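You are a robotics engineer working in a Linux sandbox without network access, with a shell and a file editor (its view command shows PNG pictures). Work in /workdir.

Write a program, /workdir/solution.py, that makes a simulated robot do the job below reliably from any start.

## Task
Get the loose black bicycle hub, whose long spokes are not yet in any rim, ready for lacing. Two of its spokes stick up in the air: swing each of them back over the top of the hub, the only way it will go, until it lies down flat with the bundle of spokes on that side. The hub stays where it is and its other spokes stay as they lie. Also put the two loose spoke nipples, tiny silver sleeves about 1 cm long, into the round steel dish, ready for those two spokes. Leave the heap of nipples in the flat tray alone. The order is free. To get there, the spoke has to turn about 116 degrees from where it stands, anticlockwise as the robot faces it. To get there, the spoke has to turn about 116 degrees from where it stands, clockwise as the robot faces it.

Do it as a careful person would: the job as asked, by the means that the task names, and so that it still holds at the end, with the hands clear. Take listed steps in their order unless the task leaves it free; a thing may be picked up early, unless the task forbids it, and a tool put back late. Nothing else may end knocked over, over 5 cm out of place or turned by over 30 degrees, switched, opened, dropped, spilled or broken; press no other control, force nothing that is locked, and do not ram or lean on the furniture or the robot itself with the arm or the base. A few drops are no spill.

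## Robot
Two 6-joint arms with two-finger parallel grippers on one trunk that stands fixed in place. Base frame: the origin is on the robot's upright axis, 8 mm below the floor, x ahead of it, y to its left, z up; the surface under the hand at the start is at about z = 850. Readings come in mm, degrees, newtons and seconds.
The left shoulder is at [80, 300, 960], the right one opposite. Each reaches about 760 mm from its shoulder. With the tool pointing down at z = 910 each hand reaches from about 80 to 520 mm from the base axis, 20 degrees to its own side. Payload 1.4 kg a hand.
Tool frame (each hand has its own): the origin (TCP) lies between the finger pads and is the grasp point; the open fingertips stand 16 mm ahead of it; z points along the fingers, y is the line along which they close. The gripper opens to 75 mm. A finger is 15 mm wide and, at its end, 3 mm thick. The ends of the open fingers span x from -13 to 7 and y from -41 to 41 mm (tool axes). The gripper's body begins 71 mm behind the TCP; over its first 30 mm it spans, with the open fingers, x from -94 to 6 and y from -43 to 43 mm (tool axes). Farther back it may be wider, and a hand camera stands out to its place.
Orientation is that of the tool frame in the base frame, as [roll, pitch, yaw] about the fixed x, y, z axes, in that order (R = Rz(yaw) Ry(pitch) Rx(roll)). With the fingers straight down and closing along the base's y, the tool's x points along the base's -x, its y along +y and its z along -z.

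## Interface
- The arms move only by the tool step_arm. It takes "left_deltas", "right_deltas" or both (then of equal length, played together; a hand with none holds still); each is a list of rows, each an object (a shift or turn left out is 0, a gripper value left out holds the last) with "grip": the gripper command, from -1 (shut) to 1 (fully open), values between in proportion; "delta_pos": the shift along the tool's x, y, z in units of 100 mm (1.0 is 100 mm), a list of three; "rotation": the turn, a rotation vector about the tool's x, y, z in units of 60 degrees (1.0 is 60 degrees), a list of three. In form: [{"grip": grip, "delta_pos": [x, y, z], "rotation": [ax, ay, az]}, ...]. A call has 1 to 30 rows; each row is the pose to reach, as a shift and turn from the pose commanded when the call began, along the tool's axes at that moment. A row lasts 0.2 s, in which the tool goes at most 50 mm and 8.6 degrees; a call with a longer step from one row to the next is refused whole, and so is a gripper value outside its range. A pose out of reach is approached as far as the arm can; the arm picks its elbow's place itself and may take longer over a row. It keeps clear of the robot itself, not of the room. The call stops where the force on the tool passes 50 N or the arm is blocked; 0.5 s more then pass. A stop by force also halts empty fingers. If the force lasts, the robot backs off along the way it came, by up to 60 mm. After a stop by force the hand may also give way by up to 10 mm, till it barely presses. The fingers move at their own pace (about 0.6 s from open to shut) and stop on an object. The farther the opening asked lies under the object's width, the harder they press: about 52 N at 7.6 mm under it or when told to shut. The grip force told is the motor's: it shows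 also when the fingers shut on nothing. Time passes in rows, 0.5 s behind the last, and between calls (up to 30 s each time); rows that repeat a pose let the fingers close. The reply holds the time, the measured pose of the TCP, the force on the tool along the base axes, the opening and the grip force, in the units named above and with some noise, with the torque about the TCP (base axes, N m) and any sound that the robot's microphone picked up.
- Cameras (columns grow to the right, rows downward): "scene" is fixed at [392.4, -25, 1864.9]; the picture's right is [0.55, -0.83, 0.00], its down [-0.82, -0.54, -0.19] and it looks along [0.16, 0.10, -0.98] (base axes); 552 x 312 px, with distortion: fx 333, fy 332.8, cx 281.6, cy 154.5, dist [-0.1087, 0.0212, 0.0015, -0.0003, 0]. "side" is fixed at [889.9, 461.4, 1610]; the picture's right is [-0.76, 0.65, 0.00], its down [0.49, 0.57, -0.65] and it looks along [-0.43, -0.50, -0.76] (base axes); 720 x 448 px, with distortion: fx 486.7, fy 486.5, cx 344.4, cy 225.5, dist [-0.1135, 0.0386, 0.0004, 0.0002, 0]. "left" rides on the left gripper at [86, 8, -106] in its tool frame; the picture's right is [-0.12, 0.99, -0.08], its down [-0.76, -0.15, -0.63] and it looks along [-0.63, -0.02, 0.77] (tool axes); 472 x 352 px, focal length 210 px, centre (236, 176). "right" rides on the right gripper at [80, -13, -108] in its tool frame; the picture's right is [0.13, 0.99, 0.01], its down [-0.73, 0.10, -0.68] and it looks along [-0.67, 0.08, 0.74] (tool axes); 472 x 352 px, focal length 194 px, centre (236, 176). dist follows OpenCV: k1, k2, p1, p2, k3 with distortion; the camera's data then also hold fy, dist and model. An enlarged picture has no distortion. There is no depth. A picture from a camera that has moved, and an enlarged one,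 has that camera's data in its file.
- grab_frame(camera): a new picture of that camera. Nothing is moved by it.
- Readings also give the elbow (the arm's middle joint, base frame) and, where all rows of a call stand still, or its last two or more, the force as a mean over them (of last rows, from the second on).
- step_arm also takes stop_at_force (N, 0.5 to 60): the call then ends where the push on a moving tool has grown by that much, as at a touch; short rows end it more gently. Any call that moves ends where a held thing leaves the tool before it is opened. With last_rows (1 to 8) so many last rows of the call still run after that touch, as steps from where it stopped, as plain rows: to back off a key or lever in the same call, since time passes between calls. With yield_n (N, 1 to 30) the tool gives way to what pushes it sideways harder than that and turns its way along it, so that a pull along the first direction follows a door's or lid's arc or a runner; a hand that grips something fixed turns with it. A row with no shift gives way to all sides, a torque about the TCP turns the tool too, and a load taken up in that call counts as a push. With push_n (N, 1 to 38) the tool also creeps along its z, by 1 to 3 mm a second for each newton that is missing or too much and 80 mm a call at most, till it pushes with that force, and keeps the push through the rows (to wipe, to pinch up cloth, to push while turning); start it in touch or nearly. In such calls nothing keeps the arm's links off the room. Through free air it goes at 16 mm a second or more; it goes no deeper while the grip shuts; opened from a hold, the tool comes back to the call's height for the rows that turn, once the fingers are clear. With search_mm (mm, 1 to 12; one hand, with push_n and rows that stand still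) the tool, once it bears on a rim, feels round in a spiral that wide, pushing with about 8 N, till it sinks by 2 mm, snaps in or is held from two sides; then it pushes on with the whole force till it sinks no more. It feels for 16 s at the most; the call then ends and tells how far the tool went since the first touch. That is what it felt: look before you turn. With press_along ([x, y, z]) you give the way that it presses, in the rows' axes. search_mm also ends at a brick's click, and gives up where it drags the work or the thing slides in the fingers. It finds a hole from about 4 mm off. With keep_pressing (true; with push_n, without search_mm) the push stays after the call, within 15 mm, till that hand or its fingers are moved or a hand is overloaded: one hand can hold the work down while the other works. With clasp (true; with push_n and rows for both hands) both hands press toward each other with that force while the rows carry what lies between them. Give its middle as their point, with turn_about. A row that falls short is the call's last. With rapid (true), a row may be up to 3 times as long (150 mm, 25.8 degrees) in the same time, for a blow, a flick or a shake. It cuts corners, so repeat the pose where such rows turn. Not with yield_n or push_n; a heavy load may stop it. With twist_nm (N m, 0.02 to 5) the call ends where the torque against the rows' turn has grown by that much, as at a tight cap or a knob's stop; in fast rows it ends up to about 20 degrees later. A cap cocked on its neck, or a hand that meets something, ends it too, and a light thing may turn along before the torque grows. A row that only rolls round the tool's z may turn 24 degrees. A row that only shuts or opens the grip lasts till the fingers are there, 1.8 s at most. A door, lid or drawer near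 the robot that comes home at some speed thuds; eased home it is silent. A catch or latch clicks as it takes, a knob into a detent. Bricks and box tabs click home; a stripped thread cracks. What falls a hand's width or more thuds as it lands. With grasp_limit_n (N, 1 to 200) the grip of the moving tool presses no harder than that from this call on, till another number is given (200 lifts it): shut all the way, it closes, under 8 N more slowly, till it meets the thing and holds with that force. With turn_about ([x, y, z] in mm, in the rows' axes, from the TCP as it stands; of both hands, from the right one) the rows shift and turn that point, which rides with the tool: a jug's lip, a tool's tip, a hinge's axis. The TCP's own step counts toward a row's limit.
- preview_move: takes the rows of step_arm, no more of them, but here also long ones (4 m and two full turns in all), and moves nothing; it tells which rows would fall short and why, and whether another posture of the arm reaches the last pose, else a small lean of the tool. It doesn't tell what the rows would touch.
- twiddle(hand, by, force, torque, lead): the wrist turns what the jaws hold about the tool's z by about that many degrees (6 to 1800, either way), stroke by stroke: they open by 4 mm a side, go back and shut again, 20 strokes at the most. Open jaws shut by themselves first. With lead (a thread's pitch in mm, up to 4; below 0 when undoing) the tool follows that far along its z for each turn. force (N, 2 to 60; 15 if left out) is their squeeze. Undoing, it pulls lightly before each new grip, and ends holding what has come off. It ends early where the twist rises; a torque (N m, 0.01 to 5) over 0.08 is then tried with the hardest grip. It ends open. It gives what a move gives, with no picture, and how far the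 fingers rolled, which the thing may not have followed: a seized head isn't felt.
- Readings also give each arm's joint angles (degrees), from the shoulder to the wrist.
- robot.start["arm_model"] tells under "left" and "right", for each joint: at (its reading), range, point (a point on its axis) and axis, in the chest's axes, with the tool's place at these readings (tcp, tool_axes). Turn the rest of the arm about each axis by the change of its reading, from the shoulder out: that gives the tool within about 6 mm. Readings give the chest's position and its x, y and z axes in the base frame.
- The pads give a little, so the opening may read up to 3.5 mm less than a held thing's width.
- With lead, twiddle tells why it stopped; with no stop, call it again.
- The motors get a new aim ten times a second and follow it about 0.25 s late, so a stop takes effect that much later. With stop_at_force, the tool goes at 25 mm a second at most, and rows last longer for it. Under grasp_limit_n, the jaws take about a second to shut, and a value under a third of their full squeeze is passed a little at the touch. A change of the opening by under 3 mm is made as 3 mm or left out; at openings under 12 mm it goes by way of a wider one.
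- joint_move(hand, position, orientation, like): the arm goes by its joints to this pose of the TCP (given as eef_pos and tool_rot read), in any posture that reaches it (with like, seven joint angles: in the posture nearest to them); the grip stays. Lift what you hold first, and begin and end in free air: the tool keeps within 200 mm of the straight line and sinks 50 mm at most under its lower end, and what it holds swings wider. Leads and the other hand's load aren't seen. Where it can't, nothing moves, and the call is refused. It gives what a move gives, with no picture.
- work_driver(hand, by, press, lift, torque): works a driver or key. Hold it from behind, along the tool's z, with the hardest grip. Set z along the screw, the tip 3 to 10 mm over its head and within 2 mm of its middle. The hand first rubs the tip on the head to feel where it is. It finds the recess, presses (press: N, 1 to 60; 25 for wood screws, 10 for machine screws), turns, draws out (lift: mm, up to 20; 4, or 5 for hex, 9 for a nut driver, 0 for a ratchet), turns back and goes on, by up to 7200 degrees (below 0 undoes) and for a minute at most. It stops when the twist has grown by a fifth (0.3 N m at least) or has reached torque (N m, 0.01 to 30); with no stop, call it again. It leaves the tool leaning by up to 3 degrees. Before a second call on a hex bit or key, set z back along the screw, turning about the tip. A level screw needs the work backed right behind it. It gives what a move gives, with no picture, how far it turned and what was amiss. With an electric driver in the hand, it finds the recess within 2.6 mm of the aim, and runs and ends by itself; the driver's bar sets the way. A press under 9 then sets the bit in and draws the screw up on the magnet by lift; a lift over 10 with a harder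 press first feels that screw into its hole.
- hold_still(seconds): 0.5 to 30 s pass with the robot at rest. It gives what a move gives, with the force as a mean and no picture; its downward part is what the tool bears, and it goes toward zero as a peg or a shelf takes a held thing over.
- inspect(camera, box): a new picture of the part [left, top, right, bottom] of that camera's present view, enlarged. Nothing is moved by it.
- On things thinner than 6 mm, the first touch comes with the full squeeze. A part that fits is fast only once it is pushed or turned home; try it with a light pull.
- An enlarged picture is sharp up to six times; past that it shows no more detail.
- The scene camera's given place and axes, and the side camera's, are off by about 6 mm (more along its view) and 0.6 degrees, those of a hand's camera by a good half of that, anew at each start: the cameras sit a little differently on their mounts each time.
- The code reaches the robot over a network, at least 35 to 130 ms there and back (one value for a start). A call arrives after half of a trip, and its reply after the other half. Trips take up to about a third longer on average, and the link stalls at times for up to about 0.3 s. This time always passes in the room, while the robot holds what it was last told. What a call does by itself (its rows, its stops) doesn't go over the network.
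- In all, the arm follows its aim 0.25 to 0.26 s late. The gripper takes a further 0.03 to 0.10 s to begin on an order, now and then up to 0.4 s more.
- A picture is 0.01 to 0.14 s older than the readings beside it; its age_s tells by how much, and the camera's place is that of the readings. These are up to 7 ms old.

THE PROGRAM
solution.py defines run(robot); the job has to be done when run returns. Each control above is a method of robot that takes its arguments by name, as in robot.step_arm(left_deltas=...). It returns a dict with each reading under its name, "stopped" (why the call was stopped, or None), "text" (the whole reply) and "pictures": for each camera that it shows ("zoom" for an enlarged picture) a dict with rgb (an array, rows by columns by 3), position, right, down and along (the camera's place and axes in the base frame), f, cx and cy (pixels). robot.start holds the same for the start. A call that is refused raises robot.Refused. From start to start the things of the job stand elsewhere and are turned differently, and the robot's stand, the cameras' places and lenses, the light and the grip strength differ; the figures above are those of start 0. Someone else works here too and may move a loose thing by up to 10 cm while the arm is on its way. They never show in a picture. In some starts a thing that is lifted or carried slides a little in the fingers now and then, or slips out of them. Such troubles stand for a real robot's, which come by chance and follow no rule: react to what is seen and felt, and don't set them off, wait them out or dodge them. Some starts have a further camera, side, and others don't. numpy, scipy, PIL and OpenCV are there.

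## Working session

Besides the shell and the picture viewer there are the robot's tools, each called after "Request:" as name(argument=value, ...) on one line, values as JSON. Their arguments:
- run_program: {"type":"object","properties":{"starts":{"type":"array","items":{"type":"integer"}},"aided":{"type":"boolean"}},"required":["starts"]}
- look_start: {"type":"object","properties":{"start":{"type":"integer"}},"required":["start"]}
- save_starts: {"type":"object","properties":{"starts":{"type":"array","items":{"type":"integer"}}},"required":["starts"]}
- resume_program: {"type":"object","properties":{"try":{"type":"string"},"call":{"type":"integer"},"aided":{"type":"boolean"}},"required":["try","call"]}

Start 0 reads:
t: 0.0
left_eef_pos: [397.3, 300.8, 884.5]
left_tool_rot: [-179.6, 0.1, -180.0]
left_ft_force: [0.9, 0.8, -0.4]
left_torque: [-0.03, 0.0, 0.02]
left_finger_gap: 74.9
left_finger_force: 0.1
left_joint angles: [-0.3, 26.8, 0.0, 93.3, 59.8, 89.6, -0.3]
left_elbow: [199.0, 301.1, 1196.1]
right_eef_pos: [395.8, -302.3, 884.4]
right_tool_rot: [-179.9, -0.3, 179.9]
right_ft_force: [0.2, -0.7, -0.3]
right_torque: [0.01, -0.02, -0.01]
right_finger_gap: 74.9
right_finger_force: 0.0
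right_joint angles: [-0.3, 26.8, 0.0, 93.4, 60.1, 90.1, -0.3]
right_elbow: [199.1, -301.0, 1196.0]
chest position: [-0.1, -0.0, 960.0]
chest axes: [[1.0, 0.0, 0.0], [0.0, 1.0, 0.0], [0.0, 0.0, 1.0]]
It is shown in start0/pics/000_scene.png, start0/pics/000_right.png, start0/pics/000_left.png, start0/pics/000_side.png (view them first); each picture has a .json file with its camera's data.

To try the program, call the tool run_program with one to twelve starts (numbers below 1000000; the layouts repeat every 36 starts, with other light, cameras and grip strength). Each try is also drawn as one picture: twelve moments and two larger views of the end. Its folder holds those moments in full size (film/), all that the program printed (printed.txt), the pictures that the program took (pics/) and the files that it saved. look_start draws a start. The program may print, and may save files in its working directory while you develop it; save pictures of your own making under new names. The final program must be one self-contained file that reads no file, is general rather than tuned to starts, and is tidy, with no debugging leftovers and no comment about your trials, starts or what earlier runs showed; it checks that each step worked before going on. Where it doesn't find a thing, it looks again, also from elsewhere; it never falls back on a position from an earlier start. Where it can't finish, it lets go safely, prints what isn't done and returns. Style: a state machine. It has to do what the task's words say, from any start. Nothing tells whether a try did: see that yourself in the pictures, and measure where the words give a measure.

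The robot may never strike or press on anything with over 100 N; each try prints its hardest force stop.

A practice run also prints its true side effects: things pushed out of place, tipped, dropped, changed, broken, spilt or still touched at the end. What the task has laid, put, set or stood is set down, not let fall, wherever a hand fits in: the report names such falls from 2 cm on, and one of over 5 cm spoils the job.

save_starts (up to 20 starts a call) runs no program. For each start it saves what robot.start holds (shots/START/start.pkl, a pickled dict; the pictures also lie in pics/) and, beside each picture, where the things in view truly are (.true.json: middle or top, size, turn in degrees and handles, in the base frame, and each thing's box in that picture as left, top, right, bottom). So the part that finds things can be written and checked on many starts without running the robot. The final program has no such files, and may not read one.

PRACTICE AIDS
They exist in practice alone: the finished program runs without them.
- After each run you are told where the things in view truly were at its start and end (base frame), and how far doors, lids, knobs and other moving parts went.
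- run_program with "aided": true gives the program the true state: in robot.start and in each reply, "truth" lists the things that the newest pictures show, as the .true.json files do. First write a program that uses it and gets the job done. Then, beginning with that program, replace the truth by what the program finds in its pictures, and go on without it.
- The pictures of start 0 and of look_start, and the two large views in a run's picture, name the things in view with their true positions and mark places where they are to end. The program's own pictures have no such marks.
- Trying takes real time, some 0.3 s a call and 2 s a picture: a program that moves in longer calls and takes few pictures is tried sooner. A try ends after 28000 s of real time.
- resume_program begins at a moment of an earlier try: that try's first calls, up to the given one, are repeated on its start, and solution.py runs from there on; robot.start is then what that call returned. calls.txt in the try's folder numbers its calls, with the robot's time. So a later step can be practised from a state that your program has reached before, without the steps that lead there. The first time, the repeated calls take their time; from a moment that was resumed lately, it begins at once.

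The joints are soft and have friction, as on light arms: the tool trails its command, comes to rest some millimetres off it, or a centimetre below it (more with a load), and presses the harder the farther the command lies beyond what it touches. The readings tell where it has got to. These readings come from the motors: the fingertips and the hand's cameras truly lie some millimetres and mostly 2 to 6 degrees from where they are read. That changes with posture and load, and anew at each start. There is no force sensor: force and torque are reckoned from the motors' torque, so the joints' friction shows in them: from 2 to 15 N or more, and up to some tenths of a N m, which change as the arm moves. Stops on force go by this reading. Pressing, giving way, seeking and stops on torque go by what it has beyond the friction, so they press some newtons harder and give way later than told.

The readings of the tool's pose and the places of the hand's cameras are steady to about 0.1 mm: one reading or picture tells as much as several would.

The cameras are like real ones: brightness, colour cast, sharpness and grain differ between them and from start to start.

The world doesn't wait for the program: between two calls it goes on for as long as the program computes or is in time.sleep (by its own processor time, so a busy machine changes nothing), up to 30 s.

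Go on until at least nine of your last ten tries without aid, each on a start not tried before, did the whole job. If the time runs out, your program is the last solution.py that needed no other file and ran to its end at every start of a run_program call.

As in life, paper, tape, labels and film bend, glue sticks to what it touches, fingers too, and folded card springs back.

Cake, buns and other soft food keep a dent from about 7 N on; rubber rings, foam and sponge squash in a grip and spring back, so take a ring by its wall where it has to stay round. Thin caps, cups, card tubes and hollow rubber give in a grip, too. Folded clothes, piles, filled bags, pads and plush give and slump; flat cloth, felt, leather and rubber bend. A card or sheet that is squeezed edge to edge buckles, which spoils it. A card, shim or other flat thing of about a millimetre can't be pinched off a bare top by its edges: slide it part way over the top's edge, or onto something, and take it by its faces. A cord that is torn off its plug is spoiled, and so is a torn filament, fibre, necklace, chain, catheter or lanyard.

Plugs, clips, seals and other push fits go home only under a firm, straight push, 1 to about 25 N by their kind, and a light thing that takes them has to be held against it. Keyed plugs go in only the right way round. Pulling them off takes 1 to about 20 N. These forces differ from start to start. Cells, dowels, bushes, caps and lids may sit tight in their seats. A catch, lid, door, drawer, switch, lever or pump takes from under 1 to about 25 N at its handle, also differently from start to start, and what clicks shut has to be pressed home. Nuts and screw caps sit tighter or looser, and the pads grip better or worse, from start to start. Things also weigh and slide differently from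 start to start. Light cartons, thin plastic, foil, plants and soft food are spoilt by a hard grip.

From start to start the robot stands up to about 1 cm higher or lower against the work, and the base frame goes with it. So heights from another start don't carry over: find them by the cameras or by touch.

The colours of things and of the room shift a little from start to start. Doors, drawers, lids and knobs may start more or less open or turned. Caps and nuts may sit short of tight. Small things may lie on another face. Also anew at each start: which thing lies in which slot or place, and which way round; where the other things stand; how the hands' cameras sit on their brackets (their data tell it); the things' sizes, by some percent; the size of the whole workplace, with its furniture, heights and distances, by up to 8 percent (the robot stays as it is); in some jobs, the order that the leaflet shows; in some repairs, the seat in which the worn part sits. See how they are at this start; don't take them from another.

```bash
cd /workdir; ls -laR . | head -50; for f in start0/pics/*.json; do echo $f; cat $f; echo; done; nproc; free -g; python3 -V
```

```text
.:
total 16
drwxr-xr-x  4 agent agent 4096 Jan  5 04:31 .
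drwxr-xr-x 22 root  root  4096 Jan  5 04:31 ..
drwxr-xr-x  2 agent agent 4096 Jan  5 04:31 pics
drwxr-xr-x  3 agent agent 4096 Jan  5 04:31 start0

./pics:
total 8
drwxr-xr-x 2 agent agent 4096 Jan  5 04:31 .
drwxr-xr-x 4 agent agent 4096 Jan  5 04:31 ..

./start0:
total 12
drwxr-xr-x 3 agent agent 4096 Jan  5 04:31 .
drwxr-xr-x 4 agent agent 4096 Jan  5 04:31 ..
drwxr-xr-x 2 agent agent 4096 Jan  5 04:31 pics

./start0/pics:
total 1312
drwxr-xr-x 2 agent agent   4096 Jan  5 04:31 .
drwxr-xr-x 3 agent agent   4096 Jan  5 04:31 ..
-rw-r--r-- 1 agent agent    196 Jan  1  1970 000_left.json
-rw-r--r-- 1 agent agent 234327 Jan  1  1970 000_left.png
-rw-r--r-- 1 agent agent    196 Jan  1  1970 000_right.json
-rw-r--r-- 1 agent agent 265679 Jan  1  1970 000_right.png
-rw-r--r-- 1 agent agent    274 Jan  1  1970 000_scene.json
-rw-r--r-- 1 agent agent 275902 Jan  1  1970 000_scene.png
-rw-r--r-- 1 agent agent    274 Jan  1  1970 000_side.json
-rw-r--r-- 1 agent agent 535706 Jan  1  1970 000_side.png
start0/pics/000_left.json
{"position": [310.9, 309.5, 991.1], "right": [0.1253, 0.9897, 0.0696], "down": [0.7625, -0.1409, 0.6314], "along": [0.6347, -0.0262, -0.7723], "f": 210.0, "cx": 236.0, "cy": 176.0, "age_s": 0.046}
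start0/pics/000_right.json
{"position": [316.1, -316.1, 992.6], "right": [-0.1234, 0.9922, -0.0151], "down": [0.7335, 0.1015, 0.6721], "along": [0.6684, 0.072, -0.7403], "f": 194.5, "cx": 236.0, "cy": 176.0, "age_s": 0.049}
start0/pics/000_scene.json
{"position": [392.4, -25.0, 1864.9], "right": [0.5516, -0.8341, 0.0], "down": [-0.8191, -0.5417, -0.1885], "along": [0.1572, 0.104, -0.9821], "f": 333.0, "cx": 281.6, "cy": 154.5, "fy": 332.8, "dist": [-0.1087, 0.0212, 0.0015, -0.0003, 0], "model": "radial", "age_s": 0.043}
start0/pics/000_side.json
{"position": [889.9, 461.4, 1610.0], "right": [-0.7587, 0.6515, 0.0], "down": [0.4931, 0.5742, -0.6535], "along": [-0.4258, -0.4958, -0.7569], "f": 486.7, "cx": 344.4, "cy": 225.5, "fy": 486.5, "dist": [-0.1135, 0.0386, 0.0004, 0.0002, 0], "model": "radial", "age_s": 0.036}
2
               total        used        free      shared  buff/cache   available
Mem:               3           0           3           0           0           3
Swap:              0           0           0
Python 3.13.15
```

View /workdir/start0/pics/000_scene.png

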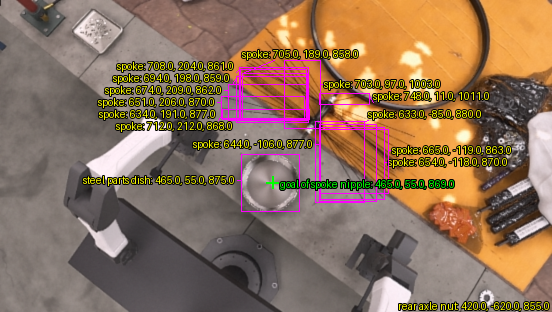

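View /workdir/start0/pics/000_side.png

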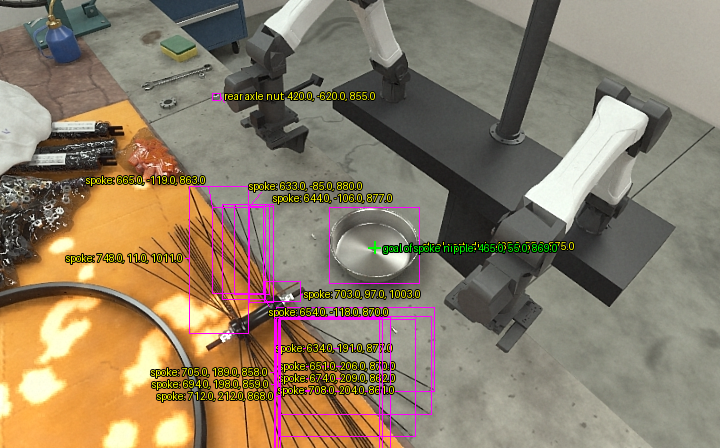

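View /workdir/start0/pics/000_left.png

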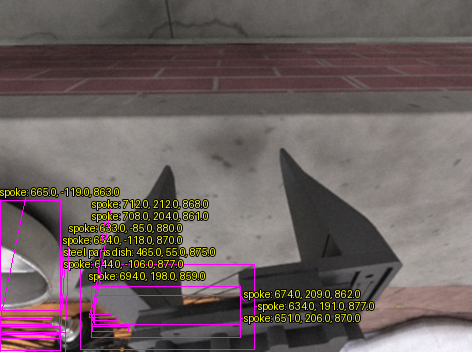

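View /workdir/start0/pics/000_right.png

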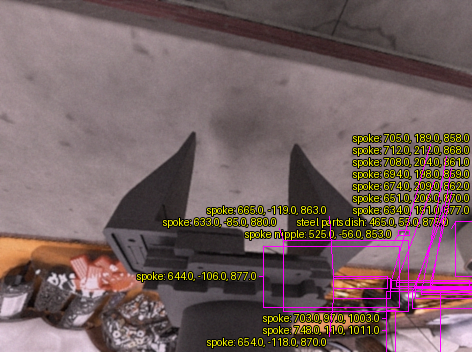

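Request:
save_starts(starts=[0,1,2,3,4,5,6,7,8,9,10,11,12,13,14,15,16,17,18,19])

```text
shots/0: start.pkl, pics/000_scene.true.json, pics/000_right.true.json, pics/000_left.true.json, pics/000_side.true.json
shots/1: start.pkl, pics/000_scene.true.json, pics/000_right.true.json, pics/000_left.true.json, pics/000_side.true.json
shots/2: start.pkl, pics/000_scene.true.json, pics/000_right.true.json, pics/000_left.true.json, pics/000_side.true.json
shots/3: start.pkl, pics/000_scene.true.json, pics/000_right.true.json, pics/000_left.true.json, pics/000_side.true.json
shots/4: start.pkl, pics/000_scene.true.json, pics/000_right.true.json, pics/000_left.true.json, pics/000_side.true.json
shots/5: start.pkl, pics/000_scene.true.json, pics/000_right.true.json, pics/000_left.true.json, pics/000_side.true.json
shots/6: start.pkl, pics/000_scene.true.json, pics/000_right.true.json, pics/000_left.true.json, pics/000_side.true.json
shots/7: start.pkl, pics/000_scene.true.json, pics/000_right.true.json, pics/000_left.true.json, pics/000_side.true.json
shots/8: start.pkl, pics/000_scene.true.json, pics/000_right.true.json, pics/000_left.true.json, pics/000_side.true.json
shots/9: start.pkl, pics/000_scene.true.json, pics/000_right.true.json, pics/000_left.true.json, pics/000_side.true.json
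shots/10: start.pkl, pics/000_scene.true.json, pics/000_right.true.json, pics/000_left.true.json, pics/000_side.true.json
shots/11: start.pkl, pics/000_scene.true.json, pics/000_right.true.json, pics/000_left.true.json, pics/000_side.true.json
shots/12: start.pkl, pics/000_scene.true.json, pics/000_right.true.json, pics/000_left.true.json, pics/000_side.true.json
shots/13: start.pkl, pics/000_scene.true.json, pics/000_right.true.json, pics/000_left.true.json, pics/000_side.true.json
shots/14: start.pkl, pics/000_scene.true.json, pics/000_right.true.json, pics/000_left.true.json, pics/000_side.true.json
shots/15: start.pkl, pics/000_scene.true.json, pics/000_right.true.json, pics/000_left.true.json, pics/000_side.true.json
shots/16: start.pkl, pics/000_scene.true.json, pics/000_right.true.json, pics/000_left.true.json, pics/000_side.true.json
shots/17: start.pkl, pics/000_scene.true.json, pics/000_right.true.json, pics/000_left.true.json, pics/000_side.true.json
shots/18: start.pkl, pics/000_scene.true.json, pics/000_right.true.json, pics/000_left.true.json, pics/000_side.true.json
shots/19: start.pkl, pics/000_scene.true.json, pics/000_right.true.json, pics/000_left.true.json, pics/000_side.true.json
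```

Request:
save_starts(starts=[20,21,22,23,24,25,26,27,28,29,30,31,32,33,34,35,36,37,38,39])

```text
shots/20: start.pkl, pics/000_scene.true.json, pics/000_right.true.json, pics/000_left.true.json, pics/000_side.true.json
shots/21: start.pkl, pics/000_scene.true.json, pics/000_right.true.json, pics/000_left.true.json, pics/000_side.true.json
shots/22: start.pkl, pics/000_scene.true.json, pics/000_right.true.json, pics/000_left.true.json, pics/000_side.true.json
shots/23: start.pkl, pics/000_scene.true.json, pics/000_right.true.json, pics/000_left.true.json, pics/000_side.true.json
shots/24: start.pkl, pics/000_scene.true.json, pics/000_right.true.json, pics/000_left.true.json, pics/000_side.true.json
shots/25: start.pkl, pics/000_scene.true.json, pics/000_right.true.json, pics/000_left.true.json, pics/000_side.true.json
shots/26: start.pkl, pics/000_scene.true.json, pics/000_right.true.json, pics/000_left.true.json, pics/000_side.true.json
shots/27: start.pkl, pics/000_scene.true.json, pics/000_right.true.json, pics/000_left.true.json, pics/000_side.true.json
shots/28: start.pkl, pics/000_scene.true.json, pics/000_right.true.json, pics/000_left.true.json, pics/000_side.true.json
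shots/29: start.pkl, pics/000_scene.true.json, pics/000_right.true.json, pics/000_left.true.json, pics/000_side.true.json
shots/30: start.pkl, pics/000_scene.true.json, pics/000_right.true.json, pics/000_left.true.json, pics/000_side.true.json
shots/31: start.pkl, pics/000_scene.true.json, pics/000_right.true.json, pics/000_left.true.json, pics/000_side.true.json
shots/32: start.pkl, pics/000_scene.true.json, pics/000_right.true.json, pics/000_left.true.json, pics/000_side.true.json
shots/33: start.pkl, pics/000_scene.true.json, pics/000_right.true.json, pics/000_left.true.json, pics/000_side.true.json
shots/34: start.pkl, pics/000_scene.true.json, pics/000_right.true.json, pics/000_left.true.json, pics/000_side.true.json
shots/35: start.pkl, pics/000_scene.true.json, pics/000_right.true.json, pics/000_left.true.json, pics/000_side.true.json
shots/36: start.pkl, pics/000_scene.true.json, pics/000_right.true.json, pics/000_left.true.json, pics/000_side.true.json
shots/37: start.pkl, pics/000_scene.true.json, pics/000_right.true.json, pics/000_left.true.json, pics/000_side.true.json
shots/38: start.pkl, pics/000_scene.true.json, pics/000_right.true.json, pics/000_left.true.json, pics/000_side.true.json
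shots/39: start.pkl, pics/000_scene.true.json, pics/000_right.true.json, pics/000_left.true.json, pics/000_side.true.json
```

```bash
cd /workdir; ls shots/0 shots/0/pics; cat shots/0/pics/000_scene.true.json; echo; python3 -c "
import pickle
s=pickle.load(open('shots/0/start.pkl','rb'))
for k,v in s.items():
    if k=='pictures':
        for c,p in v.items(): print(c,{a:(b if a!='rgb' else b.shape) for a,b in p.items()})
    else: print(k,v)
"
```

```text
shots/0:
pics
start.pkl

shots/0/pics:
000_left.json
000_left.png
000_left.true.json
000_right.json
000_right.png
000_right.true.json
000_scene.json
000_scene.png
000_scene.true.json
000_side.json
000_side.png
000_side.true.json
{"time_s": 0.0, "things": [{"name": "spoke", "centre": [748.0, 11.0, 1011.0], "moves": "turns", "axis": [-1.0, 0.05, 0.0], "pivot": [756.0, 64.0, 876.0], "now": -131.8, "shut_open": [-132.0, 132.0], "box": [319, 93, 369, 104]}, {"name": "spoke", "centre": [703.0, 97.0, 1003.0], "moves": "turns", "axis": [-1.0, 0.05, 0.0], "pivot": [694.0, 20.0, 880.0], "now": 131.8, "shut_open": [-132.0, 132.0], "box": [284, 60, 320, 128]}, {"name": "spoke nipple", "centre": [525.0, -56.0, 853.0], "size": [6.0, 6.0, 13.0], "yaw": -93.0, "tilt": 82, "foot_top_z": [849.0, 857.0]}, {"name": "steel parts dish", "centre": [465.0, 55.0, 875.0], "size": [169.0, 165.0, 49.0], "yaw": 72.0, "tilt": 0, "foot_top_z": [850.0, 899.0], "box": [241, 154, 299, 211]}, {"name": "spoke", "centre": [634.0, 191.0, 877.0], "moves": "turns", "axis": [-1.0, 0.05, 0.0], "pivot": [691.0, 60.0, 903.0], "now": 61.4, "shut_open": [-132.0, 132.0], "box": [222, 109, 309, 119]}, {"name": "spoke", "centre": [651.0, 206.0, 870.0], "moves": "turns", "axis": [-1.0, 0.05, 0.0], "pivot": [692.0, 69.0, 889.0], "now": 17.8, "shut_open": [-132.0, 132.0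], "box": [221, 96, 304, 118]}, {"name": "spoke", "centre": [674.0, 209.0, 862.0], "moves": "turns", "axis": [-1.0, 0.05, 0.0], "pivot": [691.0, 66.0, 872.0], "now": -25.9, "shut_open": [-132.0, 132.0], "box": [228, 84, 308, 120]}, {"name": "spoke", "centre": [694.0, 198.0, 859.0], "moves": "turns", "axis": [-1.0, 0.05, 0.0], "pivot": [691.0, 53.0, 862.0], "now": -68.9, "shut_open": [-132.0, 132.0], "box": [236, 76, 308, 122]}, {"name": "spoke", "centre": [644.0, -106.0, 877.0], "moves": "turns", "axis": [-1.0, 0.05, 0.0], "pivot": [689.0, 29.0, 903.0], "now": -60.9, "shut_open": [-132.0, 132.0], "box": [319, 124, 376, 201]}, {"name": "spoke", "centre": [654.0, -118.0, 870.0], "moves": "turns", "axis": [-1.0, 0.05, 0.0], "pivot": [689.0, 21.0, 889.0], "now": -17.7, "shut_open": [-132.0, 132.0], "box": [320, 127, 384, 199]}, {"name": "rear axle nut", "centre": [420.0, -620.0, 855.0], "size": [18.0, 16.0, 10.0], "yaw": -74.0, "tilt": 0, "foot_top_z": [850.0, 860.0], "box": [447, 317, 455, 323]}, {"name": "spoke", "centre": [633.0, -85.0, 880.0], "moves": "turns", "axis": [-1.0, 0.05, 0.0], "pivot": [690.0, 45.0, 909.0], "now": -102.4, "shut_open": [-132.0, 132.0], "box": [315, 121, 364, 202]}, {"name": "spoke", "centre": [708.0, 204.0, 861.0], "moves": "turns", "axis": [-1.0, 0.05, 0.0], "pivot": [696.0, 60.0, 866.0], "now": -48.1, "shut_open": [-132.0, 132.0], "box": [240, 69, 306, 118]}, {"name": "spoke", "centre": [665.0, -119.0, 863.0], "moves": "turns", "axis": [-1.0, 0.05, 0.0], "pivot": [689.0, 24.0, 873.0], "now": 26.2, "shut_open": [-132.0, 132.0], "box": [320, 129, 388, 193]}, {"name": "spoke", "centre": [712.0, 212.0, 868.0], "moves": "turns", "axis": [-1.0, 0.05, 0.0], "pivot": [697.0, 68.0, 880.0], "now": -5.2, "shut_open": [-132.0, 132.0], "box": [239, 67, 308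, 119]}, {"name": "spoke", "centre": [705.0, 189.0, 858.0], "moves": "turns", "axis": [-1.0, 0.05, 0.0], "pivot": [695.0, 44.0, 860.0], "now": -89.2, "shut_open": [-132.0, 132.0], "box": [242, 73, 307, 119]}]}
stopped None
text t: 0.0
left_eef_pos: [397.3, 300.8, 884.5]
left_tool_rot: [-179.6, 0.1, -180.0]
left_ft_force: [0.9, 0.8, -0.4]
left_torque: [-0.03, 0.0, 0.02]
left_finger_gap: 74.9
left_finger_force: 0.1
left_joint angles: [-0.3, 26.8, 0.0, 93.3, 59.8, 89.6, -0.3]
left_elbow: [199.0, 301.1, 1196.1]
right_eef_pos: [395.8, -302.3, 884.4]
right_tool_rot: [-179.9, -0.3, 179.9]
right_ft_force: [0.2, -0.7, -0.3]
right_torque: [0.01, -0.02, -0.01]
right_finger_gap: 74.9
right_finger_force: 0.0
right_joint angles: [-0.3, 26.8, 0.0, 93.4, 60.1, 90.1, -0.3]
right_elbow: [199.1, -301.0, 1196.0]
chest position: [-0.1, -0.0, 960.0]
chest axes: [[1.0, 0.0, 0.0], [0.0, 1.0, 0.0], [0.0, 0.0, 1.0]]
t 0.0
left_eef_pos [397.3, 300.8, 884.5]
left_tool_rot [-179.6, 0.1, -180.0]
left_ft_force [0.9, 0.8, -0.4]
left_torque [-0.03, 0.0, 0.02]
left_finger_gap 74.9
left_finger_force 0.1
left_joint angles [-0.3, 26.8, 0.0, 93.3, 59.8, 89.6, -0.3]
left_elbow [199.0, 301.1, 1196.1]
right_eef_pos [395.8, -302.3, 884.4]
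right_tool_rot [-179.9, -0.3, 179.9]
right_ft_force [0.2, -0.7, -0.3]
right_torque [0.01, -0.02, -0.01]
right_finger_gap 74.9
right_finger_force 0.0
right_joint angles [-0.3, 26.8, 0.0, 93.4, 60.1, 90.1, -0.3]
right_elbow [199.1, -301.0, 1196.0]
chest position [-0.1, -0.0, 960.0]
chest axes [[1.0, 0.0, 0.0], [0.0, 1.0, 0.0], [0.0, 0.0, 1.0]]
scene {'position': array([ 392.4,  -25. , 1864.9]), 'right': array([ 0.5516, -0.8341,  0.    ]), 'down': array([-0.8191, -0.5417, -0.1885]), 'along': array([ 0.1572,  0.104 , -0.9821]), 'f': 333.0, 'cx': 281.6, 'cy': 154.5, 'fy': 332.8, 'dist': array([-0.1087,  0.0212,  0.0015, -0.0003,  0.    ]), 'model': 'radial', 'age_s': 0.043, 'rgb': (312, 552, 3)}
right {'position': array([ 316.1, -316.1,  992.6]), 'right': array([-0.1234,  0.9922, -0.0151]), 'down': array([0.7335, 0.1015, 0.6721]), 'along': array([ 0.6684,  0.072 , -0.7403]), 'f': 194.5, 'cx': 236.0, 'cy': 176.0, 'age_s': 0.049, 'rgb': (352, 472, 3)}
left {'position': array([310.9, 309.5, 991.1]), 'right': array([0.1253, 0.9897, 0.0696]), 'down': array([ 0.7625, -0.1409,  0.6314]), 'along': array([ 0.6347, -0.0262, -0.7723]), 'f': 210.0, 'cx': 236.0, 'cy': 176.0, 'age_s': 0.046, 'rgb': (352, 472, 3)}
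side {'position': array([ 889.9,  461.4, 1610. ]), 'right': array([-0.7587,  0.6515,  0.    ]), 'down': array([ 0.4931,  0.5742, -0.6535]), 'along': array([-0.4258, -0.4958, -0.7569]), 'f': 486.7, 'cx': 344.4, 'cy': 225.5, 'fy': 486.5, 'dist': array([-0.1135,  0.0386,  0.0004,  0.0002,  0.    ]), 'model': 'radial', 'age_s': 0.036, 'rgb': (448, 720, 3)}
arm_model {'left': {'at': [-0.31, 26.76, 0.0, 93.34, 59.82, 89.58, -0.31], 'range': [[-148.0, 173.0], [-88.0, 118.0], [0.0, 0.0], [2.0, 175.0], [-88.0, 88.0], [2.0, 178.0], [-118.0, 118.0]], 'point': [[60.0, 300.0, -40.9], [80.0, 300.1, 0.0], [80.0, 300.1, 0.0], [198.9, 300.7, 235.7], [440.9, 302.0, 164.8], [480.5, 302.3, 90.8], [441.1, 301.8, 55.5]], 'axis': [[0.0, 0.0, -1.0], [-0.0054, 1.0, 0.0], [0.0, 0.0, 0.0], [-0.0054, 1.0, 0.0], [-0.0054, 1.0, 0.0], [1.0, 0.0054, 0.0014], [-0.0015, 0.0073, 1.0]], 'slides': [False, False, False, False, False, False, False], 'tcp': [397.3, 300.8, -75.6], 'tool_axes': [[-1.0, 0.0001, -0.0015], [0.0001, 1.0, -0.0073], [0.0015, -0.0073, -1.0]]}, 'right': {'at': [-0.34, 26.79, 0.0, 93.42, 60.06, 90.07, -0.25], 'range': [[-148.0, 173.0], [-88.0, 118.0], [0.0, 0.0], [2.0, 175.0], [-88.0, 88.0], [2.0, 178.0], [-118.0, 118.0]], 'point': [[60.0, -300.0, -40.9], [80.0, -300.1, 0.0], [80.0, -300.1, 0.0], [199.0, -300.8, 235.7], [440.9, -302.3, 164.2], [480.1, -302.5, 90.0], [440.4, -302.3, 54.9]], 'axis': [[0.0, 0.0, 1.0], [0.006, 1.0, 0.0], [0.0, 0.0, 0.0], [0.006, 1.0, 0.0], [0.006, 1.0, 0.0], [-1.0, 0.006, 0.0048], [-0.0048, -0.0011, -1.0]], 'slides': [False, False, False, False, False, False, False], 'tcp': [395.8, -302.4, -75.9], 'tool_axes': [[-1.0, 0.0017, 0.0048], [0.0017, 1.0, -0.0011], [-0.0048, -0.0011, -1.0]]}}
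```

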